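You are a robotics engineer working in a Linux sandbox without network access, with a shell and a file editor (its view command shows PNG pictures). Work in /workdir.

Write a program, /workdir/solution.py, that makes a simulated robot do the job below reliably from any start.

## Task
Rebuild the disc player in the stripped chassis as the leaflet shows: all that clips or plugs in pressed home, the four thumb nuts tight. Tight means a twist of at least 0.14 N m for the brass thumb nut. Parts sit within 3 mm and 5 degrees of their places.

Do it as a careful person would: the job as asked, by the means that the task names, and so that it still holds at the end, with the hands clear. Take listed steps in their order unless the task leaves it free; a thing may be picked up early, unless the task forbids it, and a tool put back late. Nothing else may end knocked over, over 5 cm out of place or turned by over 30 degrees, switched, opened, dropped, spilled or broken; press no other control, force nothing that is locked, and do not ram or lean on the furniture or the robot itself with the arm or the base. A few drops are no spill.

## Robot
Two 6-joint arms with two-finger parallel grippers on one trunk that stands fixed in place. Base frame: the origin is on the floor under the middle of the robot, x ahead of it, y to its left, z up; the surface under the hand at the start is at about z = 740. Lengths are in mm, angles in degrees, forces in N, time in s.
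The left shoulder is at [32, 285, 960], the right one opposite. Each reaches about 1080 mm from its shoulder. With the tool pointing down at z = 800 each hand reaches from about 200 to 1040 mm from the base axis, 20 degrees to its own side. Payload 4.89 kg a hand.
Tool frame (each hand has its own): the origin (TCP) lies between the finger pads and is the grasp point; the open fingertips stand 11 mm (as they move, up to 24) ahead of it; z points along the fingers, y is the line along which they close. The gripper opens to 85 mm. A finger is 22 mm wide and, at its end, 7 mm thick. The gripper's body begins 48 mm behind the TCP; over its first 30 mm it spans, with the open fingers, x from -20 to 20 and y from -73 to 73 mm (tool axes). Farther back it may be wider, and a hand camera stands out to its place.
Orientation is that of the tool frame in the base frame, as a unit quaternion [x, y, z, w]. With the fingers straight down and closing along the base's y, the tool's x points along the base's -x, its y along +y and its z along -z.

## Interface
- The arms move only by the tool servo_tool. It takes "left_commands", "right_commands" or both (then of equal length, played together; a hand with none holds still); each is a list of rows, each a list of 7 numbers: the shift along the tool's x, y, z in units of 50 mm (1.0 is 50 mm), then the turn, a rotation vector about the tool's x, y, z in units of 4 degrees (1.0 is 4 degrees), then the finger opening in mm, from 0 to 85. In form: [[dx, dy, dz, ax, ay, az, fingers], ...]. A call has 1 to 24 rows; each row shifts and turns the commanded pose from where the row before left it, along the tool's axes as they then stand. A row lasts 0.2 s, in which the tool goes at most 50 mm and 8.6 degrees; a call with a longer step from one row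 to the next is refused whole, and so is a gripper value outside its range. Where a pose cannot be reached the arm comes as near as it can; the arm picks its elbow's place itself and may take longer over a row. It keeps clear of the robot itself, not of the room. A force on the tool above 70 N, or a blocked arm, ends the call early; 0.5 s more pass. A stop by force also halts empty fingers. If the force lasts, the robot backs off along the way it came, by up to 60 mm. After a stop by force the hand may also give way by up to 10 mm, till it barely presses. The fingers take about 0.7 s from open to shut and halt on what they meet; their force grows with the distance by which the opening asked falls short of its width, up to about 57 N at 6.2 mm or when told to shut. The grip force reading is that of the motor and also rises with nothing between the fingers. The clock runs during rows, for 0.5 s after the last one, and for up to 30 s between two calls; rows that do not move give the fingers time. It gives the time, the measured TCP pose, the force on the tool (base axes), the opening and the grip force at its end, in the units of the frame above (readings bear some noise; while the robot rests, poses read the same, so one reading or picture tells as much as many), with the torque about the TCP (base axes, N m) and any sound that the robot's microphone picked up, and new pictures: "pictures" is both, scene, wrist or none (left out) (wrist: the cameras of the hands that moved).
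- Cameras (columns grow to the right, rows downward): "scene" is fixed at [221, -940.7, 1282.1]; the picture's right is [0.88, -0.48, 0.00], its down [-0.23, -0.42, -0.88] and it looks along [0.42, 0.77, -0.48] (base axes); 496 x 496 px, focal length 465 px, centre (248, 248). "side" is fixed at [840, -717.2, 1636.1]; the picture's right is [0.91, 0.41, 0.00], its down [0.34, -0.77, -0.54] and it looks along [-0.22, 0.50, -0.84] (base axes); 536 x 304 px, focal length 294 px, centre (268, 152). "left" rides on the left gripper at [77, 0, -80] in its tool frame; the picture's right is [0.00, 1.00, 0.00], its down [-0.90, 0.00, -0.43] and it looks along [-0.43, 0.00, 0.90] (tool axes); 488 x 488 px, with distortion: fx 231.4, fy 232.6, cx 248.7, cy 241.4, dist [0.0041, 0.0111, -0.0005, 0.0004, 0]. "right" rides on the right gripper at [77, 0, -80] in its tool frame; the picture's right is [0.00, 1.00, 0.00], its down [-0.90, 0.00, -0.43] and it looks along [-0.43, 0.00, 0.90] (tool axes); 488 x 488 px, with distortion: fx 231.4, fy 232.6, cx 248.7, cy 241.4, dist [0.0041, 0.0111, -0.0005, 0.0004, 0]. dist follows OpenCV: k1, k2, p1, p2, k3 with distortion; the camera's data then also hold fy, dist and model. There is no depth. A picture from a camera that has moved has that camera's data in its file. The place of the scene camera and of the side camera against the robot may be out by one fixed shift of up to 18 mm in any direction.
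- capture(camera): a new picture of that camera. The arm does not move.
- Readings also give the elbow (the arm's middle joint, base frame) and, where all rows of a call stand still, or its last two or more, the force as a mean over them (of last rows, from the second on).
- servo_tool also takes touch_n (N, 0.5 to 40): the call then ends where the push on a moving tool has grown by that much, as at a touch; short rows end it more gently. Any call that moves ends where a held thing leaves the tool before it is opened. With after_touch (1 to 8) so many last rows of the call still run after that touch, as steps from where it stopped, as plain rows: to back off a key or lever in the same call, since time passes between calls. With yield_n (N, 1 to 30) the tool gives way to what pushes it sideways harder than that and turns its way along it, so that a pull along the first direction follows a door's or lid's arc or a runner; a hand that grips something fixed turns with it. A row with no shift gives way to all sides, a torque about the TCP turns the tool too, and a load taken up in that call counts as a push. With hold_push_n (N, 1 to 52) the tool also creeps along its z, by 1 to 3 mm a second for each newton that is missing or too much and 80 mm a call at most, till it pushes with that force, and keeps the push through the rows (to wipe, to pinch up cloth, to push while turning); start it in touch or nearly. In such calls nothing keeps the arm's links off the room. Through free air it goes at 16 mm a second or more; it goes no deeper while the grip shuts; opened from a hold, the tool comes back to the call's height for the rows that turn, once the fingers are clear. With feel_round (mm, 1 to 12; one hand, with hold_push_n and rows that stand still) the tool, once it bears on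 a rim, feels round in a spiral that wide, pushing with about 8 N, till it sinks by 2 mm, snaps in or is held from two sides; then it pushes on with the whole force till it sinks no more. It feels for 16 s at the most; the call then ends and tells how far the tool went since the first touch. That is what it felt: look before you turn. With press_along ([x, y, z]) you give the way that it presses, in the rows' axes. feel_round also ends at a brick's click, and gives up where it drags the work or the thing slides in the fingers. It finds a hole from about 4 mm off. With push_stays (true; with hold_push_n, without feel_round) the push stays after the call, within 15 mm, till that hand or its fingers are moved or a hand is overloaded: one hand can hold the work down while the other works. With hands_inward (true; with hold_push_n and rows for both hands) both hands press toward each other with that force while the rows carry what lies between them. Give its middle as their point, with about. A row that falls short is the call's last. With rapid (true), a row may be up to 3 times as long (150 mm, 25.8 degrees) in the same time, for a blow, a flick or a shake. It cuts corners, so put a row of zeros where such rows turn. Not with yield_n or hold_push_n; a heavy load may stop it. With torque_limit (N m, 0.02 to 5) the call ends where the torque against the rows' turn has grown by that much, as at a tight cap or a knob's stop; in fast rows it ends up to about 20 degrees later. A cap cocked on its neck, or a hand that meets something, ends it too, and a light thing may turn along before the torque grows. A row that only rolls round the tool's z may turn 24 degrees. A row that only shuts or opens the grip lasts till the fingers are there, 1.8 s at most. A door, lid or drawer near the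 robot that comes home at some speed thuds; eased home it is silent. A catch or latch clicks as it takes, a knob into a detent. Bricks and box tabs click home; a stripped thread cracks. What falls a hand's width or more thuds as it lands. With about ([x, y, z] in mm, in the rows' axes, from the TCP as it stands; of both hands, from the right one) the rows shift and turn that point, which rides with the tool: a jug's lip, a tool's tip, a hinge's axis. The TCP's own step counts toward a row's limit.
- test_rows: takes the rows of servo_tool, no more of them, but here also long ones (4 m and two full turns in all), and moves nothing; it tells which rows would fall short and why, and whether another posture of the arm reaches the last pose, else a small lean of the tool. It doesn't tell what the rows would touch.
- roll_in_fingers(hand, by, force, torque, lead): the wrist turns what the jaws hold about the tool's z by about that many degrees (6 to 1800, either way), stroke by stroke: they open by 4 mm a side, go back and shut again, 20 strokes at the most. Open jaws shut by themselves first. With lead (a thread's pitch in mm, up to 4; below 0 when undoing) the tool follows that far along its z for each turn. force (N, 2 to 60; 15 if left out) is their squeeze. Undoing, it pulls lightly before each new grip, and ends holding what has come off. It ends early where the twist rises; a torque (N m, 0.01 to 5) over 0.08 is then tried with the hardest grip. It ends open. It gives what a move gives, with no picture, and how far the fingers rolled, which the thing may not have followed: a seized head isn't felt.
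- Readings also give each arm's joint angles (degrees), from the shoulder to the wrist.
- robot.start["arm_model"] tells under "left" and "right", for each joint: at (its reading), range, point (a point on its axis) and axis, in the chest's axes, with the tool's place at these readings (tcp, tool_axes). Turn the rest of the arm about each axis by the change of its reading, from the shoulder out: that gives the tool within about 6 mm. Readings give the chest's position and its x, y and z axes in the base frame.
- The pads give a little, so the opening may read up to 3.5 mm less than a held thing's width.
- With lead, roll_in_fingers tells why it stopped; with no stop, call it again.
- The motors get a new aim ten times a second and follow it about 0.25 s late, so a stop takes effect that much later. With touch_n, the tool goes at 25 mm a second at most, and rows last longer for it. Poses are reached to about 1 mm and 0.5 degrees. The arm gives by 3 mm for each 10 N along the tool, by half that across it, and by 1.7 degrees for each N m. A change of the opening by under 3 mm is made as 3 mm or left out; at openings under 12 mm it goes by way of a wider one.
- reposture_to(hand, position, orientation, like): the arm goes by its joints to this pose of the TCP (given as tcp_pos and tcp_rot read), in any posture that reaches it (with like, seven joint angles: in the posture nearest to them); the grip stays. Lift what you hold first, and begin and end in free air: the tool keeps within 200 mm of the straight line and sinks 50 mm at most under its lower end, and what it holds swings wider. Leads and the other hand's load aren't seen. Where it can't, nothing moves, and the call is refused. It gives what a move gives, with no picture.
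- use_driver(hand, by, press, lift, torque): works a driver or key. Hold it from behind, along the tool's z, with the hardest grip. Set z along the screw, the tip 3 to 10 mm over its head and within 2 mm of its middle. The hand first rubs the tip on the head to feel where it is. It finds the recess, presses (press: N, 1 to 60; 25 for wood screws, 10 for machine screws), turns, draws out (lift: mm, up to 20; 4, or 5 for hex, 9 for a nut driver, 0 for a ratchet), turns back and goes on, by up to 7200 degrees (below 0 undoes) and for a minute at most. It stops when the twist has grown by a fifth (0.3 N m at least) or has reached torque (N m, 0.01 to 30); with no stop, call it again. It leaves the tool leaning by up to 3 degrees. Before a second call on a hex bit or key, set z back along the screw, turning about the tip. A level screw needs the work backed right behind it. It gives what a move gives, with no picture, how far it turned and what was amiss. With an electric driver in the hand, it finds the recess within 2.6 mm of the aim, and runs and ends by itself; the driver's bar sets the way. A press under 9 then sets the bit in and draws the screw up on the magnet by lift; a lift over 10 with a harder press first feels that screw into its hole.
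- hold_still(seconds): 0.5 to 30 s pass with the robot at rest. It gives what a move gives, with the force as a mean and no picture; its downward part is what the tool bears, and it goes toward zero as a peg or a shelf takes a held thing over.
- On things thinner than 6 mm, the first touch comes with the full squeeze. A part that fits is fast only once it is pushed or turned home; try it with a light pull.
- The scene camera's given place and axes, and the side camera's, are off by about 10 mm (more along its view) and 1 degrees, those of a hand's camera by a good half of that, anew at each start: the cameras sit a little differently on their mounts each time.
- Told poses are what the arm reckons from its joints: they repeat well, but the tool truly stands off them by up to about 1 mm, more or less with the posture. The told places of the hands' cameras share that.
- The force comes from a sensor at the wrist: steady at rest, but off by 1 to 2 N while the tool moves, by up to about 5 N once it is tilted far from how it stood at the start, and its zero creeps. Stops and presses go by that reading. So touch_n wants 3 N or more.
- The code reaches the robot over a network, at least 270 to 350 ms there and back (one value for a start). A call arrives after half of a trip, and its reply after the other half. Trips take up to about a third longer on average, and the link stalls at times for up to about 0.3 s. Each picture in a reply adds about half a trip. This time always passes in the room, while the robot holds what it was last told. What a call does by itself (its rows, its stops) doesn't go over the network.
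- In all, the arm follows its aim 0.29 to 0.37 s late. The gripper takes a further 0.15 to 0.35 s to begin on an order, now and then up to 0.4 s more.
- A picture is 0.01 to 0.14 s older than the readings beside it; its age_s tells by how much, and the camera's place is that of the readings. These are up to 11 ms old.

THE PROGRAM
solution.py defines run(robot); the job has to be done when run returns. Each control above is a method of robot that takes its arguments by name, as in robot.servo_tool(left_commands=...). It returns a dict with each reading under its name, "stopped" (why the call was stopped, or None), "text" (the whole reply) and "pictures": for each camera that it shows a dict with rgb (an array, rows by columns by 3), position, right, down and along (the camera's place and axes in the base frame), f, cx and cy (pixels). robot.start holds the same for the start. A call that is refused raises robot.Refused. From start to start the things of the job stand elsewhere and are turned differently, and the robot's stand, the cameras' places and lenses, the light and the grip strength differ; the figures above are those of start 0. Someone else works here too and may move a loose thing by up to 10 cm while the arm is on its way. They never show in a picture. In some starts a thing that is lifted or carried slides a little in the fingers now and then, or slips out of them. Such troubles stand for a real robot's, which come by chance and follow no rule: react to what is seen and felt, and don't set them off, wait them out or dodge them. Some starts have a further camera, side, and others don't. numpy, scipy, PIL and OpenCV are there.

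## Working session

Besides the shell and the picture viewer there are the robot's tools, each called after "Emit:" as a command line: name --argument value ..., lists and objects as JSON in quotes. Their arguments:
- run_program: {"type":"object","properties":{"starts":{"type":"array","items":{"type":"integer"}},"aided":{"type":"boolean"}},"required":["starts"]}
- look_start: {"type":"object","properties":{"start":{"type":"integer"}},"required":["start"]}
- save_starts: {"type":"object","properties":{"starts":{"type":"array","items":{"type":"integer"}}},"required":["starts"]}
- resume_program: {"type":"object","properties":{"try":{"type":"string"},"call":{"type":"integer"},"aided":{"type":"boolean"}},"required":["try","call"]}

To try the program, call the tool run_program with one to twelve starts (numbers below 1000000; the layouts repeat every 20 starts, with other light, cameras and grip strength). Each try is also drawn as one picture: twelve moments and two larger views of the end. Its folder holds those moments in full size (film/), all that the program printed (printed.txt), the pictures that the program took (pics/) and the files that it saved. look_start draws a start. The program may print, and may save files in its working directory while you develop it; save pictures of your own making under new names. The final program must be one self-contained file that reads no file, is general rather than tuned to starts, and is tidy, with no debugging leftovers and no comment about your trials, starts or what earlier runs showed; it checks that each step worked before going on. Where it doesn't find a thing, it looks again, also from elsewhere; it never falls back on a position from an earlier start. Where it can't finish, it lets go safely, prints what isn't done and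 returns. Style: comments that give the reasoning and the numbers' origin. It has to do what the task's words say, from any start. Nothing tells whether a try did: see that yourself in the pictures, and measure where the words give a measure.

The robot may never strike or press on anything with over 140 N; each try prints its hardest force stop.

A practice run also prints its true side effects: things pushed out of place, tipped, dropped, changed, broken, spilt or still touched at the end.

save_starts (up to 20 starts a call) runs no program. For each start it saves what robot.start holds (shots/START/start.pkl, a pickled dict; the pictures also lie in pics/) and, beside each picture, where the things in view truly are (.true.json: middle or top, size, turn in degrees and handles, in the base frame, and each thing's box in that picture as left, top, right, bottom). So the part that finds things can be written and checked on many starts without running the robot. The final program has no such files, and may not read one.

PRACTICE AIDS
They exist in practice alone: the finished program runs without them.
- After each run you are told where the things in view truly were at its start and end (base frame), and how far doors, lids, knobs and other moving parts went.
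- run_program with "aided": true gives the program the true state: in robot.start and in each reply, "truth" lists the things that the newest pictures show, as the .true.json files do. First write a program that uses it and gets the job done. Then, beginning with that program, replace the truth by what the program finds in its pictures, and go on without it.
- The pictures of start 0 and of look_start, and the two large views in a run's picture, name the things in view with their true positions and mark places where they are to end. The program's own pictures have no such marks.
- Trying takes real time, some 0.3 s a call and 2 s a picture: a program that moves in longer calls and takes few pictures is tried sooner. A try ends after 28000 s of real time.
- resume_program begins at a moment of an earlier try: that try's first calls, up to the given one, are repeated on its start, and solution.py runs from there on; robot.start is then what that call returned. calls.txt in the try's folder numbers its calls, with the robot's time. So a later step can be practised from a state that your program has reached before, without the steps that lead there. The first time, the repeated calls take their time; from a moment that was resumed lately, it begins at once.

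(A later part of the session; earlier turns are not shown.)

```bash
cd /workdir && cat src/a_geometry.py src/b_models.py src/bb_kinds.py
```

```text
import contextlib
import functools
import itertools
import re
from dataclasses import dataclass, replace

import cv2
import numpy as np
from scipy.spatial.transform import Rotation

# ---------------------------------------------------------------------------------------------
# Poses: 4 x 4 matrices, lengths in mm, angles in degrees
# ---------------------------------------------------------------------------------------------

X, Y, Z = np.eye(3)
LEVEL = np.eye(4)


def first(items):
    return items[0]


def pose(position=(0, 0, 0), rotation=None):
    matrix = np.eye(4)
    matrix[:3, 3] = position
    if rotation is not None:
        matrix[:3, :3] = rotation
    return matrix


def shift(x, y, z):
    return pose((x, y, z))


def turn(axis, degrees):
    return pose(rotation=cv2.Rodrigues(np.asarray(axis, float) * np.radians(degrees))[0])


def inverse(matrix):
    return pose(-matrix[:3, :3].T @ matrix[:3, 3], matrix[:3, :3].T)


def apply(matrix, points):
    return np.asarray(points, float) @ matrix[:3, :3].T + matrix[:3, 3]


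def twist(step):
    """The pose of a small step: three shifts, then a rotation vector in degrees."""
    return pose(step[:3], cv2.Rodrigues(np.radians(np.asarray(step[3:], float)))[0])


def step_of(matrix):
    """The reverse of twist()."""
    return np.r_[matrix[:3, 3], Rotation.from_matrix(matrix[:3, :3]).as_rotvec(degrees=True)]


def adjoint(frame):
    """Turns a small step along a frame's axes into the same step along its parent's."""
    rotation = frame[:3, :3]
    lever = np.radians(np.cross(frame[:3, 3], rotation.T).T)
    return np.block([[rotation, lever], [np.zeros((3, 3)), rotation]])


def moved(matrix, offset):
    """The pose shifted along the base axes."""
    return pose(offset) @ matrix


def apart(a, b):
    """Distance and angle between two poses."""
    step = step_of(inverse(a) @ b)
    return np.linalg.norm(step[:3]), np.linalg.norm(step[3:])


def unit(vectors):
    return vectors / np.maximum(np.linalg.norm(vectors, axis=-1, keepdims=True), 1e-9)


def swing(start, end):
    """The least rotation that takes one direction to another."""
    axis = np.cross(start, end)
    if np.linalg.norm(axis) < 1e-9 and start @ end < 0:
        axis = np.cross(start, X if abs(start[0]) < 0.9 else Y)
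        return turn(unit(axis), 180)
    return turn(unit(axis), np.degrees(np.arctan2(np.linalg.norm(axis), start @ end)))


def angle(a, b):
    """Between two unit vectors."""
    return np.degrees(np.arccos(np.clip(a @ b, -1, 1)))


def wrap(degrees):
    return (degrees + 180) % 360 - 180


# ---------------------------------------------------------------------------------------------
# Solids: unions of boxes and cylinders, for seeing and for keeping clear
# ---------------------------------------------------------------------------------------------

def box(material, x, y, z):
    return [(material, -1, *np.sort([x, y, z]).T)]


def rod(material, centre, diameter, span, axis=2):
    """A cylinder along an axis; centre holds its other two coordinates."""
    low = np.insert(np.array(centre, float) - diameter / 2, axis, min(span))
    high = np.insert(np.array(centre, float) + diameter / 2, axis, max(span))
    return [(material, axis, low, high)]


def spot(material, centre, diameter, z):
    """A hole or a printed disc in a face that looks up: only its outline matters."""
    return rod(material, centre, diameter, (z - 0.5, z + 0.1 / diameter))


def mirrored(pieces, axis=1):
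    flip = np.where(np.arange(3) == axis, -1, 1)
    return pieces + [(material, along, np.minimum(low * flip, high * flip),
                      np.maximum(low * flip, high * flip))
                     for material, along, low, high in pieces]


def across(width):
    return -width / 2, width / 2


class Solid:
    def __init__(self, pieces):
        self.pieces = pieces
        self.material = np.array([piece[0] for piece in pieces])
        self.axis, self.low, self.high = (np.array([piece[k] for piece in pieces])
                                          for k in (1, 2, 3))
        self.middle, self.half = (self.low + self.high) / 2, (self.high - self.low) / 2
        self.round = (self.axis[:, None] >= 0) & (self.axis[:, None] != np.arange(3))
        self.radius = (self.half * self.round).max(1)
        self.centre = (self.low.min(0) + self.high.max(0)) / 2
        self.size = self.high.max(0) - self.low.min(0)
        self.extent = np.linalg.norm(self.size) / 2
        self.cache = {}

    def cast(self, origin, rays):
        """Where rays first meet the solid: distance (inf for a miss), piece, and face (the
        axis of its normal, or 3 for a round side)."""
        rays = np.where(np.abs(rays) < 1e-9, 1e-9, rays)
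        offset = np.atleast_2d(origin)[:, None] - self.middle
        mid, width = -offset / rays[:, None], self.half / np.abs(rays[:, None])
        a = np.maximum((rays * rays) @ self.round.T, 1e-12)
        b = (rays[:, None] * offset * self.round).sum(2)
        root = b * b - a * ((offset * offset * self.round).sum(2) - self.radius ** 2)
        chord = np.sqrt(np.maximum(root, 0))
        is_box = self.axis < 0
        enter = np.dstack([mid - width, np.where(is_box, -np.inf, (-b - chord) / a)])
        leave = np.minimum((mid + width).min(2), np.where(is_box, np.inf, (chord - b) / a))
        first = enter.max(2)
        first = np.where((first < leave) & (first > 0), first, np.inf)
        piece, each = first.argmin(1), np.arange(len(rays))
        return first[each, piece], piece, enter[each, piece].argmax(1)

    def distance(self, points, pieces=slice(None)):
        """Signed distance of points from the solid, or from some of its pieces."""
        offset, curved = np.abs(points[:, None] - self.middle[pieces]), self.round[pieces]
        radial = np.sqrt((offset * offset * curved).sum(2)) - self.radius[pieces]
        out = np.dstack([np.where(curved, -1e3, offset - self.half[pieces]),
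                         np.where(self.axis[pieces] < 0, -1e3, radial)])
        return (np.linalg.norm(np.maximum(out, 0), axis=2) + np.minimum(out.max(2), 0)).min(1)

    def least_distance(self, points, limit):
        """The least of these distances, if under limit; what lies far apart is sifted out first."""
        reach = max(limit, 0)
        points = points[(np.abs(points - self.centre) < self.size / 2 + reach).all(1)]
        if len(points):
            near = ((self.low < points.max(0) + reach) & (self.high > points.min(0) - reach)).all(1)
            if near.any():
                return min(limit, self.distance(points, near).min())
        return limit

    def creases(self, spacing):
        """Points along every box edge and cylinder rim, with their tangents."""
        if spacing not in self.cache:
            points, tangents = [], []
            for middle, half, along, radius in zip(self.middle, self.half, self.axis, self.radius):
                for k in range(3) if along < 0 else [along]:
                    w, u, v = np.roll(np.eye(3), -k, axis=0)
                    if along < 0:
                        line = spread(half[k], spacing)[:, None] * w
                        for a, b in itertools.product((-1, 1), repeat=2):
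                            points.append(middle + half * (a * u + b * v) + line)
                            tangents.append(np.tile(w, (len(line), 1)))
                    else:
                        count = max(8, int(2 * np.pi * radius / spacing))
                        phase = np.linspace(0, 2 * np.pi, count, endpoint=False)[:, None]
                        for end in (-1, 1):
                            points.append(middle + end * half * w
                                          + radius * (np.cos(phase) * u + np.sin(phase) * v))
                            tangents.append(np.cos(phase) * v - np.sin(phase) * u)
            self.cache[spacing] = np.vstack(points), np.vstack(tangents)
        return self.cache[spacing]

    def bottom(self, place):
        """The height of the lowest point, with the solid at this pose."""
        return apply(place, self.creases(1)[0])[:, 2].min()

    def outline(self, eye, spacing):
        """Points on the edges that show from an eye, with their tangents: creases, and the two
        lines along which each cylinder's side turns away."""
        points, tangents = ([each] for each in self.creases(spacing))
        for i in np.flatnonzero(self.axis >= 0):
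            w = np.eye(3)[self.axis[i]]
            toward = (eye - self.middle[i]) * self.round[i]
            sine = self.radius[i] / max(np.linalg.norm(toward), 1e-9)
            line = spread(self.half[i] @ w, spacing)[:, None] * w
            for side in (-1, 1) if sine < 1 else ():
                out = unit(toward) * sine + side * np.cross(w, unit(toward)) * np.sqrt(1 - sine ** 2)
                points.append(self.middle[i] + self.radius[i] * out + line)
                tangents.append(np.tile(w, (len(line), 1)))
        points, tangents = np.vstack(points), np.vstack(tangents)
        # Two rays pass the edge by a hair: it shows if one of them ends there, and if they
        # end on different faces, depths or materials.
        depth, aside = np.linalg.norm(points - eye, axis=1), np.cross(unit(points - eye), tangents)
        (d1, piece1, face1), (d2, piece2, face2) = (
            self.cast(eye, unit(points + side * 0.004 * unit(aside) - eye)) for side in (-1, 1))
        d1, d2 = np.minimum(d1, 1e4), np.minimum(d2, 1e4)
        keep = (np.abs(np.minimum(d1, d2) - depth) < 0.5) & (np.linalg.norm(aside, axis=1) > 0.25)
        keep &= (np.abs(d1 - d2) > 0.7) | (face1 != face2) | (self.material[piece1] != self.material[piece2])
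        return points[keep], tangents[keep]


def spread(half, spacing):
    """Even steps from -half to half, short of the ends; none on a line under 2 mm."""
    count = max(1, round(2 * half / spacing)) if half >= 1 else 0
    return half * (2 * (np.arange(count) + 0.5) / max(count, 1) - 1)


def first_hit(things, origin, rays):
    """Distance along each unit ray to the nearest of the things, given as (solid, pose)."""
    nearest = np.full(len(rays), np.inf)
    for solid, place in things:
        back = inverse(place)
        start, local = apply(back, origin), rays @ back[:3, :3].T
        near = np.linalg.norm(np.cross(solid.centre - start, local), axis=1) < solid.extent
        if near.any():
            nearest[near] = np.minimum(nearest[near], solid.cast(start, local[near])[0])
    return nearest


def clearance(a, b, limit):
    """The gap between two things given as (solid, pose), exact up to limit.

    The nearest points of two such solids lie on a crease of one of them."""
    gap = limit
    if (np.linalg.norm(apply(a[1], a[0].centre) - apply(b[1], b[0].centre))
            > a[0].extent + b[0].extent + limit):
        return gap
    for (one, here), (other, there) in ((a, b), (b, a)):
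        if one.extent < 400:  # the furniture's long creases would only cost time
            gap = other.least_distance(apply(inverse(there) @ here, one.creases(3)[0]), gap)
    return gap
# ---------------------------------------------------------------------------------------------
# The hand, the workplace and the parts. Sizes that the task does not give were measured in
# the hand cameras' pictures, to about 0.3 mm.
# ---------------------------------------------------------------------------------------------

def fingertip(opening):
    """How far the fingertips stand ahead of the TCP: 11 mm when open, and more as their
    57.5 mm links swing in."""
    return np.sqrt(57.5 ** 2 - (opening / 2 - 5.7) ** 2) - 33


def pads(opening):
    """The finger pads, true enough to measure by: rubber on a pale core, with round corners."""
    face, tip, pieces = opening / 2, fingertip(opening), []
    for material, span in (("rubber", (face, face + 1.3)), ("core", (face + 1.3, face + 6.5))):
        pieces += (box(material, (-11, 11), span, (tip - 37.5, tip - 4.5))
                   + box(material, (-6.5, 6.5), span, (tip - 37.5, tip))
                   + mirrored(rod(material, (6.5, tip - 4.5), 9, span, axis=1), axis=0))
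    return Solid(mirrored(pieces))


@functools.cache
def hand(opening):
    """The room that the hand takes up, in the tool frame; opening in whole millimetres."""
    face, tip = opening / 2, fingertip(opening)
    finger = (box("", (-11, 11), (face, face + 7), (tip - 38, tip))
              + box("", (-8, 8), (face + 7, face + 13), (tip - 40, tip - 4))
              + box("", (-15, 15), (face, face + 31), (tip - 60, tip - 39))
              + box("", (-20, 20), (0, face + 31), (-70, -47))
              + box("", (-20, 20), (0, 60 + opening / 6), (-105, min(tip - 75, -55))))
    return Solid(mirrored(finger) + rod("", (0, 0), 78, (-200, -84))
                 + box("", (-58, -30), (-20, 20), (-127, -76))  # connector
                 + box("", (30, 70), (-7, 7), (-127, -97))  # the camera's stalk
                 + box("", (63, 100), (-15, 15), (-118, -76)))  # the camera


# The player's frame: origin on the mat under the middle of the chassis, x toward the rear
# wall, y toward the mains board. Each part's own frame lies as the part does in the player.
BENCH, MAT_THICKNESS, FLOOR = 740, 8, 15
DECKS = FLOOR, 24.5, 34  # where a dropped part may lie in the chassis: floor, boards, drive
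MAT = np.array([[-115, -440], [205, 440]])
STUDS = [(64, 64), (64, -48), (-48, 64), (-48, -48)]


def peg(centre, diameter, base, shoulder, top):
    """A post with a snap peg on it."""
    return rod("white", centre, diameter, (base, shoulder)) + rod("white", centre, 3.5, (shoulder, top))


CHASSIS = Solid(
    box("steel", (-100, 100), across(361), (11.5, FLOOR))
    + mirrored(box("steel", (-100, 100), (178.1, 180.5), (FLOOR, 59))
               + box("steel", (-100, -96.7), (169, 178.1), (FLOOR, 45.3))  # the panel's ribs
               + box("steel", (-85.6, -82), (169, 178.1), (FLOOR, 45.3)))
    + box("steel", (97.6, 100), (-180.5, 122.5), (FLOOR, 59))  # the rear wall and its notch
    + box("steel", (97.6, 100), (122.5, 153.7), (FLOOR, 28.8))
    + box("steel", (97.6, 100), (153.7, 180.5), (FLOOR, 59))
    + sum((peg(centre, 8, FLOOR, 22.5, 29) for centre in
           [*itertools.product((-46, 50), (-91, -165)), *itertools.product((-50, 52), (111, 165))]), [])
    + sum((rod("metal", centre, 5, (FLOOR, 44)) for centre in STUDS), [])
    + sum((box("black", x, y, (FLOOR, 35.4)) for x in ((-74.5, -71.25), (-68.75, -65.5))
           for y in ((-73, -62), (-170, -159))), []))  # the display's guides

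# The workplace is furnished round the chassis: mat, bench, wall, shelf, the foam holders that
# the parts come in, and the leaflet on its stand, which is an A3 sheet that leans back.
GROUND = Solid(box("mat", *MAT.T, (-MAT_THICKNESS, 0))
               + box("wood", (-385, 420), (-900, 550), (-60, -MAT_THICKNESS)))
FURNITURE = Solid(box("", (415, 600), (-900, 900), (-60, 900)) + box("", (-1100, -96), (622, 900), (-60, 900)))
< truncated lines 327-337 >
... ((183.5, 188), 13))
           for y in ((275.5, 280.5), (299.5, 304.5))), []))  # and the fuse


def eyelets(xs, y):
    return mirrored(sum((spot("pad", (x, y), 8.8, 1.6) + spot("hole", (x, y), 4.5, 1.6) for x in xs), []))


DECODER = Solid(
    box("green", across(130), across(88), (0, 1.6)) + eyelets((-58, 38), 37)
    + rod("navy", (0, 0), 20, (1.6, 27.6)) + spot("metal", (0, 0), 15.3, 27.6)  # capacitor
    + box("black", (-50, -26), (-11, 15), (1.6, 4.6))  # chip
    + peg((-38, 24), 7, 1.6, 4.4, 11.3) + peg((-38, -20), 7, 1.6, 4.4, 11.3)
    + box("black", (-12, 24.7), (-34.9, -27.1), (1.6, 9.3))  # the tuner's socket
    + box("black", (50.3, 63.3), (-28, 36), (1.6, 15.7)))  # jacks
MAINS = Solid(
    box("brown", across(130), across(68), (0, 1.6)) + eyelets((-58, 44), 27)
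    + box("yellow", (-9.8, 17.6), across(25.6), (1.6, 27))  # transformer
    + box("black", (-1, 9), across(26.2), (1.6, 27.3))
    + rod("black", (47, 0), 19.5, (1.6, 21.6)) + spot("metal", (47, 0), 15, 21.6)  # capacitor
    + mirrored(box("metal", (-44.7, -35.3), (10.4, 17.2), (1.6, 13.7))))  # fuse clips
SWITCH = Solid(
    mirrored(box("black", (1.7, 5.25), across(37.8), (0, 27.8)), axis=0)  # flanges
    + box("black", across(10.5), across(30), (0, 27.8))
    + box("black", (-19.6, -5.25), across(23.6), (0, 23.6))
    + box("red", (5.25, 7.4), across(15.8), (8, 21)))
FUSE = Solid(rod("white", (0, 0), 5.6, (-10, 10), axis=1) + mirrored(rod("metal", (0, 0), 5.9, (10, 16), axis=1)))
TUNER = Solid(
    box("metal", across(42), across(11.6), (0, 26.6))
    + box("metal", (-15, 3), across(2), (-6.6, 0)) + box("metal", (8.5, 15.5), across(2), (-6.6, 0))
    + rod("brass", (0, 18), 7.7, (21, 30), axis=0))
COOLER = Solid(
    box("metal", across(28), across(54), (0, 2.8)) + mirrored(spot("hole", (0, 22), 4.5, 2.8))
    + sum((box("metal", across(28), 4.75 * k + np.array(across(1.5)), (2.8, 21)) for k in range(-3, 4)), []))
DAMPER = Solid(rod("blue", (0, 0), 15.6, (0.2, 11.8)) + rod("hole", (0, 0), 4.8, (0.18, 11.82)))
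DRIVE = Solid(
    box("black", across(136), across(136), (0, 7))
    + mirrored(mirrored(spot("hole", (56, 56), 6, 7)), axis=0)
    + rod("black", (0, 0), 23.7, (7, 17)) + rod("black", (0, 0), 28.3, (17, 21))  # motor, turntable
    + rod("brass", (0, 0), 12, (21, 23)) + rod("white", (-34, 30), 27, (7, 8.2))  # hub, gear
    + box("metal", (26, 52), across(26), (7, 14)) + box("metal", (-68, -64), across(75.4), (7, 14.7))
    + mirrored(rod("black", (0, 62), 9.8, (7, 23.5)) + rod("black", (0, 62), 3.5, (23.5, 31))))
NUT = Solid(rod("brass", (0, 0), 19.2, (3.5, 12.7)) + rod("brass", (0, 0), 11.5, (0, 3.5))
            + rod("hole", (0, 0), 5, (-0.02, 12.72)))
BRIDGE = Solid(
    box("black", across(23.6), across(138), (0, 4)) + mirrored(spot("hole", (0, 62), 4.6, 4))
    + mirrored(box("black", (9.6, 11.8), across(107.5), (4, 8)), axis=0)
    + rod("black", (0, 0), 31.8, (4, 14)) + spot("white", (0, 0), 21.7, 14) + spot("black", (0, 0), 5.8, 14))
DISPLAY = Solid(box("blue", across(1.6), across(100), (0, 36)) + box("glass", (-8.6, -0.8), across(71.6), (12, 32.3)))
BUTTONS = [(y, 24.3) for y in (93, 106, 119, 146)]
PANEL = Solid(
    box("black", across(10), across(355), (0, 46))
    + box("slot", (-5.02, -4.5), (-53.6, 69.6), (24.4, 35.6)) + box("slot", (-5.02, -4.5), (-157, -75), (15.3, 37))
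    + sum((rod("button", centre, 10.5, (-5.02, -4.5), axis=0) for centre in BUTTONS), []))
# ---------------------------------------------------------------------------------------------
# The kinds of part: how each may lie, how it is held and how it goes in
# ---------------------------------------------------------------------------------------------

@dataclass(eq=False)
class Grip:
    tool: np.ndarray  # the tool's pose in the part's frame
    width: float
    cost: float
    seats: bool  # whether the part may be put in with it, or only be turned over
    short: float  # how far over its goal the part is let go, since the fingers cannot follow
    spare: float  # how much less deep it still holds


def grips(tip, closings, width, along=-Z, cost=0, seats=True, short=0, aside=(), spare=3):
    """Grips with the fingertips at this point and the fingers along this direction, that close
    along one of these lines; the camera may be on either side. Where room is short, the
    fingers may also stand aside by one of these distances."""
    along, found = unit(np.array(along, float)), []
    for closing, offset in itertools.product(closings, (0, *aside)):
        centre = tip - along * fingertip(width) + offset * np.cross(closing, along)
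        found += [Grip(pose(centre, np.c_[np.cross(line, along), line, along]), width, cost + abs(offset) / 8, seats, short, spare)
                  for line in (closing, -closing)]
    return found


@dataclass(eq=False)
class Kind:
    name: str
    solid: Solid
    side: int  # where it is looked for first: 1 left of the chassis, -1 right of it, 0 behind
    rests: list  # how it may lie: (rotation, the turn about z after which it looks the same)
    grips: list
    entry: float  # how far over its seat it first meets its pegs, studs or guides
    catch: float = 0  # how far over its seat its clips or its thread hold it up; 0: it has none
    top: tuple = ()  # where the shut fingers press it, and the lines along which they may close
    twins: list = ()  # turns about its middle after which it fits its seat as before
    spin: object = None  # the axis of a round part
    leans: tuple = ()  # by how much it may lean across the mat's edge
    bases: tuple = (-8, 0)  # it lies on the bench or on the mat
    falls: list = ()  # how else it may lie after a fall

    def alike(self, place):
        """This pose and its twins."""
        middle = pose(self.solid.centre)
        return [place] + [place @ middle @ twin @ inverse(middle) for twin in self.twins]

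    def nearest(self, place, other):
        """Of all the poses that look like place, the one that is turned most nearly like other."""
        poses = self.alike(place)
        if self.spin is not None:
            poses = [pose(each[:3, 3], swing(other[:3, :3] @ self.spin, each[:3, :3] @ self.spin)[:3, :3]
                          @ other[:3, :3]) for each in poses]
        return min(poses, key=lambda each: apart(each, other)[1])

    def spun(self, place, step, ahead=X):
        """This pose, its twins and, for a round part, their turns about its axis. The first turn
        has its x downward or, if the axis stands nearly upright, ahead."""
        if self.spin is None:
            return self.alike(place)
        poses = []
        for each in self.alike(place):
            toward = each[:3, :3].T @ (ahead if abs(each[2, :3] @ self.spin) > 0.97 else -Z)
            phase = np.degrees(np.arctan2(toward @ np.cross(self.spin, X), toward @ X))
            poses += [each @ turn(self.spin, phase + k) for k in np.arange(0, 360, step)]
        return poses

    def tumbled(self, place):
        """A round part at the same spot with its axis in all directions, 45 degrees apart."""
        axes = [unit(np.array(axis, float)) for axis in itertools.product((1, 0, -1), repeat=3) if any(axis)]
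        return [pose(apply(place, self.solid.centre)) @ swing(Z, axis) @ pose(-self.solid.centre)
                for axis in axes[:13 if self.twins else 26]]

    def mistakes(self, place):
        """This pose and the one most easily taken for it from afar: end for end."""
        if self.twins:
            return [place]
        middle = pose(apply(place, self.solid.centre))
        return [place, middle @ turn(X if abs(place[2, 2]) > 0.7 and self.spin is Z else Z, 180) @ inverse(middle) @ place]

    def settled(self, place, mat):
        """The pose laid flat on the nearest surface, or None if it is too far from that."""
        ups = [place[:3, :3] @ rest[2, :3] for rest, _ in (*self.rests, *self.falls)]
        if self.spin is not None:
            axis = place[:3, :3] @ self.spin
            ups = [np.sign(axis[2]) * axis] * (self.spin is Z) + [unit(Z - axis * axis[2])]
        up = max(ups, key=lambda each: each[2])
        middle = pose(apply(place, self.solid.centre))
        flat = middle @ swing(up, Z) @ inverse(middle) @ place
        drop = min(np.add(self.bases + DECKS, mat - self.solid.bottom(flat)), key=abs)
        return moved(flat, drop * Z) if angle(up, Z) < 10 and abs(drop) < 3 else None

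    def apart(self, a, b):
        middle = pose(self.solid.centre)
        return apart(self.nearest(a, b) @ middle, b @ middle)


ALL_ROUND = [turn(Z, degrees)[:3, 0] for degrees in range(0, 180, 15)]
HALF_TURN = turn(Z, 180)
UPRIGHT, ON_A_SIDE = [(LEVEL, 360)], [(turn(X, 90), 360), (turn(X, -90), 360)]
# A part that lies on its side is taken with the fingers at 45 degrees, a corner of each pad
# 1 mm over the ground: when the part stands up, they lean as far the other way.
KINDS = {kind.name: kind for kind in [  # large ones first: once found, they cannot pass for small ones
    Kind("front panel", PANEL, 0, UPRIGHT, grips((0, 0, 30), [X], 10),
         entry=44, top=((0, 0, 46), [X, Y]), bases=(0,)),
    Kind("drive", DRIVE, 1, UPRIGHT, grips((0, 0, 15.5), ALL_ROUND, 28.3), entry=17),
    Kind("decoder board", DECODER, -1, UPRIGHT, grips((0, 0, 12), ALL_ROUND, 20),
         entry=6.5, catch=1.5, top=((0, 0, 27.6), ALL_ROUND)),
    Kind("mains board", MAINS, 1, UPRIGHT, grips((3.9, 0, 11), [Y], 26.2) + grips((3.9, 0, 11), [X], 27.4),
         entry=6.5, catch=1.5, top=((3.9, 0, 27.3), ALL_ROUND)),
    Kind("display", DISPLAY, -1, UPRIGHT + [(turn(Y, 90), 360), (turn(Y, -90), 360)],
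         grips((-3.9, 0, 23), [X], 9.4) + grips((-9.6, 0, 14.4), [Y], 71.6, (1, 0, -1), short=10)
         + grips((-1.8, 0, 22.2), [Z], 20.3, X, seats=False, aside=(-20, 20)),
         entry=20.4, top=((0, 0, 36), [Y]), leans=(10,)),
    Kind("clamp bridge", BRIDGE, -1, [(LEVEL, 180)],
         grips((0, 0, 5), [X], 31.8) + grips((0, 0, 9), ALL_ROUND, 31.8, cost=0.7)
         + grips((5.5, 0, 8.8), [Y], 31.8, (0.3, 0, -1), seats=False),
         entry=7.5, catch=2.5, top=((0, 0, 14), ALL_ROUND), twins=[HALF_TURN], leans=(8, 18, 30)),
    Kind("cooler", COOLER, -1, [(LEVEL, 180), (turn(Y, 90), 360)],
         grips((0, 0, 9), [Y], 30) + grips((0, 0, 9), [X], 28, cost=0.5)
         + grips((0, 0, 11), [Y], 30, (0.36, 0, -1), seats=False) + grips((0, 0, 11), [X], 28, (0, 0.36, -1), seats=False)
         + grips((3, 0, 11.5), [Y], 30, (1, 0, -1), seats=False, cost=1)
         + grips((5, 0, 7), [Y], 54, (1, 0, 1), seats=False, cost=1),
         entry=6.7, catch=1.5, top=((0, 0, 21), [X, Y]), twins=[HALF_TURN], leans=(18,),
         falls=[(turn(Y, 180), 180)]),
    Kind("switch", SWITCH, 1, UPRIGHT + ON_A_SIDE + [(turn(Y, -90), 360)], 
         grips((-17.5, 0, 9), [Y], 23.6) + grips((-17.5, 0, 16), [Y], 23.6, cost=0.5)
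         + grips((-17, 0, 13), [Y], 23.6, (0.36, 0, -1), seats=False)
         + grips((-4, 0, 10), [Y], 37.8, (-1, 0, -1), seats=False, cost=1)
         + grips((-4, 0, 17), [Y], 37.8, (-1, 0, 1), seats=False, cost=1)
         + grips((-1.5, 0, 10), [Y], 37.8, (1, 0, -1), seats=False, cost=2)
         + sum((grips((0, 0, 16), [Y], 37.8, (way * 0.36, 0, -1), seats=False)
                + grips((0, way * 23.5, 15), [X], 10.5, (0, -way * 0.36, -1), seats=False, cost=1)
                + grips((0, way * 13, 24), [X], 10.5, (0, -way, -1), seats=False, cost=2)
                + grips((0, way * 26.5, 17), [X], 10.5, (0, way * 0.36, -1), seats=False, cost=1) for way in (-1, 1)), []),
         entry=30.2, leans=(20,), falls=[(turn(Y, -164), 360), (turn(Y, 180), 360), (turn(Y, 90), 360)]),
    Kind("tuner", TUNER, -1, UPRIGHT + ON_A_SIDE,
         grips((-3, 0, 23.5), [Y], 11.6)  # held by its ends it would pivot on the socket's rim
         + sum((grips((4.5, way * 3, 10.2), [X], 51, (0, -way, -1), seats=False)
                + grips((0, way * 3, 13), [X], 42, (0, -way, 1), seats=False, cost=1)
                + grips((4.5, way * 3, 18), [X], 51, way * Y, seats=False) for way in (-1, 1)), [])
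         + grips((0, 0, 14), [Y], 11.6, (-1, 0, -1), seats=False, cost=1),
         entry=6.6, catch=4, top=((0, 0, 26.6), [X, Y]), leans=(15,), bases=(-8, 0, 1.4),
         falls=[(turn(Y, 180), 360), (turn(Y, -90), 360)]),
    Kind("thumb nut", NUT, -1, [(LEVEL, 0), (turn(X, 180), 0), (turn(X, 90), 360)],
         grips((0, 0, 4.6), [Y], 19.2, short=3.8)  # any lower, the fingers would meet the drive's bar
         + grips((0, 0, 8.5), [Y], 19.2, seats=False) + grips((5, 0, 5), [Y], 19.2, seats=False)
         + grips((0.8, 0, 5.5), [Y], 19.2, (1, 0, -1), seats=False, short=3)
         + grips((5, 0, 5.2), [Y], 19.2, (1, 0, 1), seats=False, short=3.5)
         + grips((3, 0, 6.4), [Z], 12.8, X, seats=False, aside=(-6, 6)),
         entry=10, catch=5.3, spin=Z, leans=(30,)),
    Kind("damper", DAMPER, 1, [(LEVEL, 0), (turn(X, 90), 180)],
         grips((0, 0, 3), [Y], 16, aside=(5, 8)) + grips((1, 0, 4.5), [Y], 16, (0.36, 0, -1), cost=0.5)
         + grips((6, 0, 5.5), [Y], 16, (0.27, 0, -1), seats=False) + grips((4, 0, 6), [Y], 16, X, seats=False, aside=(6,))
         + grips((-0.8, 0, 4), [Y], 16, (1, 0, -1), seats=False, short=4.5)
         + grips((3, 0, 12.5), [Y], 16, (1, 0, 0.36), seats=False) + grips((3, 0, 15), [Y], 16, (1, 0, 0.36), seats=False, cost=1)
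         + grips((5, 0, 6), [Z], 12, X, seats=False, aside=(-6, 6))
         + grips((-1, 0, 6), [Z], 12, X, seats=False, cost=1, aside=(-6, 6)),
         entry=29, twins=[turn(X, 180)], spin=Z, leans=(30,)),
    Kind("fuse", FUSE, 1, [(LEVEL, 180)],
         # Held by the upper half of its ends, it can dip into its clips before the pads land on them.
         grips((0, 0, 0), [Y], 32, short=2.7, aside=(5, 8), spare=0.7)
         + grips((10, 0, -1.5), [Y], 32, seats=False, cost=2, spare=0.7)
         + grips((0, 0, -2), [X], 5.8, seats=False, aside=(8, 16, 19, 22), spare=0.7)
         + grips((0, 19, -1), [X], 5.8, (0, 0.2, -1), seats=False, cost=2.5, spare=0),
         entry=7, catch=3, top=((0, 0, 2.8), [Y]), twins=[HALF_TURN], spin=Y, leans=(15,), bases=(-8, 0, 8)),
]}


@dataclass
class Step:
    name: str
    carrier: str  # what the part sits on
    seat: tuple  # where, in the carrier's frame


# The leaflet's steps in their order.
STEPS = ([Step("decoder board", "chassis", (12, -128, 22.9)), Step("mains board", "chassis", (8, 138, 22.9)),
          Step("switch", "chassis", (98.8, 138.1, 29.2)), Step("fuse", "mains board", (-40, 0, 10.6)),
          Step("tuner", "decoder board", (6.35, -31, 9.3)), Step("cooler", "decoder board", (-38, 2, 4.8))]
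         + [Step("damper", "chassis", (*stud, FLOOR)) for stud in STUDS] + [Step("drive", "chassis", (8, 8, 27))]
         + [Step("thumb nut", "chassis", (*stud, 34)) for stud in STUDS]
         + [Step("clamp bridge", "drive", (0, 0, 23.5)), Step("display", "chassis", (-70, -116, FLOOR)),
            Step("front panel", "chassis", (-91, 0, FLOOR))])
```

```bash
cd /workdir && sed -n 66,82p src/b_models.py; cat src/c_vision.py
```

```text
GROUND = Solid(box("mat", *MAT.T, (-MAT_THICKNESS, 0))
               + box("wood", (-385, 420), (-900, 550), (-60, -MAT_THICKNESS)))
FURNITURE = Solid(box("", (415, 600), (-900, 900), (-60, 900)) + box("", (-1100, -96), (622, 900), (-60, 900)))
SHEET = Solid(box("paper", (0, 0.3), across(420), (0, 297)))
LEAFLET = Solid(box("paper", (-1, 12), across(422), (-6, 300)) + box("paper", (12, 150), across(422), (-6, 200)))
LEAFLET_PLACE = shift(220, 0, -3) @ turn(Y, 30)
TUNER_HOLDER = shift(85.5, -312, 8)
HOLDERS = Solid(
    box("pink", (67, 104), (-316, -308), (0, 8))  # for the tuner
    + sum((box("pink", x, y, (0, 20)) for x in ((144, 152), (154, 162))  # the display
           for y in ((-420, -410), (-334, -324))), [])
    + sum((box("pink", x, y, (0, 12)) for x in ((143.7, 151.7), (162.3, 170.3))  # the panel
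           for y in ((-100, -80), (160, 180))), [])
    + sum((box("pink", x, y, (0, top)) for x, top in (((172, 176.5), 13), ((176.5, 183.5), 8), ((183.5, 188), 13))
           for y in ((275.5, 280.5), (299.5, 304.5))), []))  # and the fuse


# ---------------------------------------------------------------------------------------------
# Seeing: fitting the edges of a solid to the hand cameras' pictures
# ---------------------------------------------------------------------------------------------

class View:
    """One picture of a hand camera."""

    COARSE = 4  # pixels to a cell of the masks

    def __init__(self, picture, eye, opening):
        self.eye, self.opening = eye, opening
        self.focal = np.array([picture["f"], picture.get("fy", picture["f"])])
        self.centre = np.array([picture["cx"], picture["cy"]])
        self.dist = picture.get("dist", np.zeros(5))
        self.told = told_place(picture)
        self.rgb = picture["rgb"]
        self.smooth = cv2.GaussianBlur(self.rgb.astype(np.uint16) * 256, (0, 0), 0.6)
        # Most of any picture is mat, bench or chassis, which are about equally bright.
        self.brightness = np.percentile(np.log(self.rgb[len(self.rgb) // 3::4, ::4] + 4.0).mean(2), 62)

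    @property
    def camera(self):
        return self.told @ self.eye.mount

    @property
    def tool(self):
        return self.told @ inverse(self.eye.told)

    def hiders(self, things):
        """The hand and these things, in the camera's frame."""
        back = inverse(self.camera)
        return ([(hand(round(self.opening)), inverse(self.eye.on_tool))]
                + [(solid, back @ place) for solid, place in things])

    def edges(self, solid, place, things, reach):
        spacing = np.clip(round(solid.extent / 20) / 2 + 0.5, 1, 3)
        return Edges(self, solid, inverse(self.camera) @ place, self.hiders(things), reach, spacing)

    def project(self, points):
        """Pixels of points given in the camera's frame, by OpenCV's lens model."""
        depth = np.maximum(points[..., 2], 1e-3)
        x, y = np.clip(points[..., 0] / depth, -2, 2), np.clip(points[..., 1] / depth, -2, 2)
        k1, k2, p1, p2, k3 = self.dist
        r = x * x + y * y
        scale = 1 + r * (k1 + r * (k2 + r * k3))
        return np.stack([x * scale + 2 * p1 * x * y + p2 * (r + 2 * x * x),
                         y * scale + p1 * (r + 2 * y * y) + 2 * p2 * x * y],
                        axis=-1) * self.focal + self.centre

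    def inside(self, pixels, border=6):
        return ((pixels > border) & (pixels < np.array(self.rgb.shape[1::-1]) - border)).all(-1)

    def shows(self, points, hiders):
        """Which of these points, given in the camera's frame, are in the picture and not hidden."""
        keep = self.inside(self.project(points)) & (points[:, 2] > 20)
        keep[keep] = (first_hit(hiders, np.zeros(3), unit(points[keep]))
                      > np.linalg.norm(points[keep], axis=1) - 1.5)
        return keep

    def rays(self):
        """A ray in the camera's frame for every COARSE-th pixel."""
        pixels = np.dstack(np.meshgrid(*(np.arange(0.0, n, self.COARSE) for n in self.rgb.shape[1::-1])))
        flat = (pixels - self.centre) / self.focal
        for _ in range(3):
            rays = np.dstack([flat, np.ones(flat.shape[:2])])
            flat = flat + (pixels - self.project(rays)) / self.focal
        return unit(rays)

    def bare(self, things):
        """A coarse mask of the pixels that show neither the hand nor one of these things."""
        rays = self.rays()
        free = np.isinf(first_hit(self.hiders(things), np.zeros(3), rays.reshape(-1, 3)))
        return cv2.erode(free.reshape(rays.shape[:2]).astype(np.float32), np.ones((2, 2)))

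    def colours(self, pixels):
        return sample(self.smooth, pixels) / np.float32(256)

    def tones(self, points):
        """At points given in the camera's frame: brightness, red against blue and green against
        both, as logarithms and taken from the mat's, so that exposure and cast drop out."""
        mix = np.float32([[1 / 3, 1, -0.5], [1 / 3, 0, 1], [1 / 3, -1, -0.5]])
        return np.log(self.colours(self.project(points)) + 4) @ mix - np.float32([self.brightness, *self.eye.cast])


def told_place(picture):
    axes = np.column_stack([picture["right"], picture["down"], picture["along"]])
    return pose(picture["position"], Rotation.from_matrix(axes).as_matrix())


def sample(image, pixels):
    """Bilinear lookup of an array of pixels whose last axis is (column, row)."""
    grid = pixels.reshape(-1, pixels.shape[-2], 2).astype(np.float32)
    found = cv2.remap(image, grid, None, cv2.INTER_LINEAR, borderMode=cv2.BORDER_REPLICATE)
    return found.reshape(pixels.shape[:-1] + image.shape[2:])


class Edges:
    """The edges that a solid should show in a view, and the contrast found across each.

    place is the solid's pose in the camera's frame; hiders are (solid, pose) in that frame too.
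    strength[i, k] tells how much of an edge lies offsets[k] pixels beside point i, and
    slope[i] how far that point's image moves across the edge for each unit of a twist()."""

    def __init__(self, view, solid, place, hiders, reach, spacing):
        points, tangents = solid.outline(inverse(place)[:3, 3], spacing)
        seen = apply(place, points)
        keep = view.shows(seen, hiders)
        self.points, seen = points[keep], seen[keep]
        if not keep.any():
            return
        self.pixels = view.project(seen)
        motion = np.stack([view.project(seen + 0.01 * axis) - self.pixels
                           for axis in place[:3, :3].T], axis=1) / 0.01
        along = unit(np.einsum("nk,nkp->np", tangents[keep], motion))
        self.normals = along[:, ::-1] * (1, -1)
        push = np.einsum("nkp,np->nk", motion, self.normals)
        self.slope = np.hstack([push, np.radians(np.cross(self.points, push))])
        # Colour profiles in half-pixel steps, on three lines side by side to tame the grain.
        steps = np.arange(-reach - 1, reach + 1.1, 0.5)
        self.offsets = steps[1:-1]
        lines = (self.pixels[:, None, None] + np.array([-1.3, 0, 1.3])[:, None, None]
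                 * along[:, None, None] + steps[:, None] * self.normals[:, None, None])
        colour = view.colours(lines)
        profile = colour.mean(1)
        self.contrast = np.linalg.norm(profile[:, 2:] - profile[:, :-2], axis=2)
        askew = np.linalg.norm(colour[:, 2] - colour[:, 0], axis=2)[:, 1:-1] / 2.6
        # Saturating at about 10 levels a pixel keeps a glint from outvoting a faint true edge.
        clear = np.maximum(self.contrast - askew - 1.5, 0)
        self.strength = clear / (clear + 10)

    def __len__(self):
        return len(self.points)

    def nearest(self, expected, width):
        """For each point, the offset of the likeliest edge near the expected one, and a weight."""
        c = self.contrast
        peak = (c[:, 1:-1] >= c[:, :-2]) & (c[:, 1:-1] > c[:, 2:])
        bend = np.minimum(c[:, :-2] - 2 * c[:, 1:-1] + c[:, 2:], -1e-6)
        where = self.offsets[1:-1] + 0.25 * np.clip((c[:, :-2] - c[:, 2:]) / bend, -1, 1)
        worth = peak * self.strength[:, 1:-1] / (1 + ((where - expected[:, None]) / width) ** 2) ** 2
        each, best = np.arange(len(c)), worth.argmax(1)
        return where[each, best], worth[each, best]


def best_step(sets, slopes, start):
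    """The step, a few units from start at most, that lays the edges on the most contrast.

    A random search that narrows on its best tries, so that no single wrong edge can trap it."""
    strength, slope = np.vstack([edges.strength for edges in sets]), np.vstack(slopes)
    random = np.random.default_rng(0)
    few = random.permutation(len(slope))[:500]
    strength, slope = strength[few], slope[few]
    ridge = strength - cv2.blur(strength, (17, 1), borderType=cv2.BORDER_REFLECT)
    mean, root = np.zeros(len(start)), np.eye(len(start))
    best = mean
    for count, soften in ((2500, 2.5), (800, 2.0), (600, 1.5), (400, 1.0)):
        table = np.pad(cv2.GaussianBlur(ridge, (13, 1), soften), ((0, 0), (1, 1)))
        tries = np.vstack([best, mean + random.normal(size=(count, len(start))) @ root.T])
        column = np.rint(2 * tries @ slope.T).astype(int) + table.shape[1] // 2
        score = table[np.arange(len(slope)), np.clip(column, 0, table.shape[1] - 1)].mean(1)
        score -= 0.002 * ((tries - start) ** 2).sum(1)
        top = tries[np.argsort(-score)[:20]]
        best, mean = top[0], top[:8].mean(0)
        root = np.linalg.cholesky(np.cov(top.T) + 0.001 * np.eye(len(start)))
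    return best


def refine_step(sets, slopes, start, width):
    """Robust least squares on the nearest edges; a unit away from start costs as much as a
    pixel's miss at one point."""
    slope, step = np.vstack(slopes), np.zeros(len(start))
    for narrowing in (1.5, 1.2, 1.0, 1.0):
        found = [edges.nearest(each @ step, width * narrowing) for edges, each in zip(sets, slopes)]
        offset, weight = (np.concatenate(column) for column in zip(*found))
        step = np.linalg.solve((slope.T * weight) @ slope + np.eye(len(start)),
                               (slope.T * weight) @ offset + start)
    return step


def leeway(frame, shifts, turns):
    """How far a thing may be off, along and about a frame's axes, as steps in the thing's own."""
    return adjoint(frame) * np.r_[shifts, turns]


def fit(solid, place, views, freedom, things=(), reach=12):
    """The solid's pose that best suits the views, and how well it does (0 to 1).

    freedom is a leeway() round place; reach is how many pixels off the first guess may be."""
    total, sets = np.zeros(6), []
    for reach, width in [(reach, None)] * (reach > 5) + [(5, 2.0), (4, 1.2), (4, 0.8)]:
        sets = [edges for edges in (view.edges(solid, place, things, reach) for view in views) if len(edges)]
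        if sum(map(len, sets)) < 12:
            return place, 0.0
        slopes = [edges.slope @ freedom for edges in sets]
        step = refine_step(sets, slopes, -total, width) if width else best_step(sets, slopes, -total)
        total, place = total + step, place @ twist(freedom @ step)
    return place, np.concatenate([edges.nearest(each @ step, 1.2)[1] for edges, each in zip(sets, slopes)]).mean()


def find_fingers(eye, views):
    """A first correction of the camera's seat, which may be out by 20 mm along its view."""
    tries = []
    for along in (0, -9, 9, -18, 18):
        eye.mount = shift(0, 0, along)
        tries.append((calibrate(eye, views)[1], eye.mount))
    eye.mount = max(tries, key=lambda each: each[0])[1]


def calibrate(eye, views, frame=None):
    """Corrects the camera's seat by its own fingers and, if its pose is roughly given, by the
    chassis. Returns the chassis's pose and the fit's worth.

    The fingers fix where the camera sits; the chassis, seen from several sides, how it is turned."""
    freedom = np.diag([5, 5, 5] + [0.05 if frame is None else 0.5] * 3 + [3, 3, 2, 0.02, 0.02, 0.6])
    total = np.zeros(12)
    rough = [(28, None), (10, None)] if frame is None else [(10, None)]
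    for reach, width in rough + [(5, 2.0), (4, 1.2), (4, 0.8), (4, 0.8)]:
        sets, slopes = [], []
        for view in views:
            place = inverse(eye.on_tool)
            seen = [(Edges(view, pads(view.opening), place, [], reach, 1), place, 0)]
            if frame is not None:
                seen.append((view.edges(CHASSIS, frame, (), reach), inverse(view.camera) @ frame, 1))
            for edges, place, moves in seen:
                if len(edges):
                    sets.append(edges)
                    slopes.append(np.c_[-edges.slope @ adjoint(inverse(place)), moves * edges.slope] @ freedom)
        if width:
            step = refine_step(sets, slopes, -total, width)
        else:  # the rough search moves one thing only: the camera, or else the chassis
            step, free = np.zeros(12), slice(0, 3) if frame is None else slice(6, 12)
            step[free] = best_step(sets, [each[:, free] for each in slopes], -total[free])
        total += step
        eye.mount = eye.mount @ twist((freedom @ step)[:6])
        frame = None if frame is None else frame @ twist((freedom @ step)[6:])
    return frame, np.concatenate([edges.nearest(each @ step, 1.2)[1] for edges, each in zip(sets, slopes)]).mean()


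def find_cast(eye, views, frame):
    """Sets the camera's colour cast to the tone of the mat, wherever these views show it."""
    spots = apply(frame, np.c_[np.random.default_rng(0).uniform(*MAT, (2000, 2)), np.zeros(2000)])
    tones = []
    for view in views:
        seen = apply(inverse(view.camera), spots)
        seen = seen[view.shows(seen, view.hiders([(CHASSIS, frame)]))]
        tones.extend(view.tones(seen) if len(seen) else [])
    eye.cast = eye.cast + np.median(tones, axis=0)[1:]


def find_leaflet(views, frame):
    """The leaflet stands behind the mat; it is wanted only so as to keep clear of it."""
    tries = []
    for x, y in itertools.product((215, 235), (0, -25, 25)):
        place = frame @ shift(x, y, -3) @ turn(Y, 30)
        for reach in (20, 8):
            place, worth = fit(SHEET, place, views, leeway(LEVEL, (5, 7, 2), (0.1, 1, 0.5)), [(CHASSIS, frame)], reach)
        tries.append((worth, place))
        if worth > 0.5:
            break
    return max(tries, key=lambda each: each[0])
```

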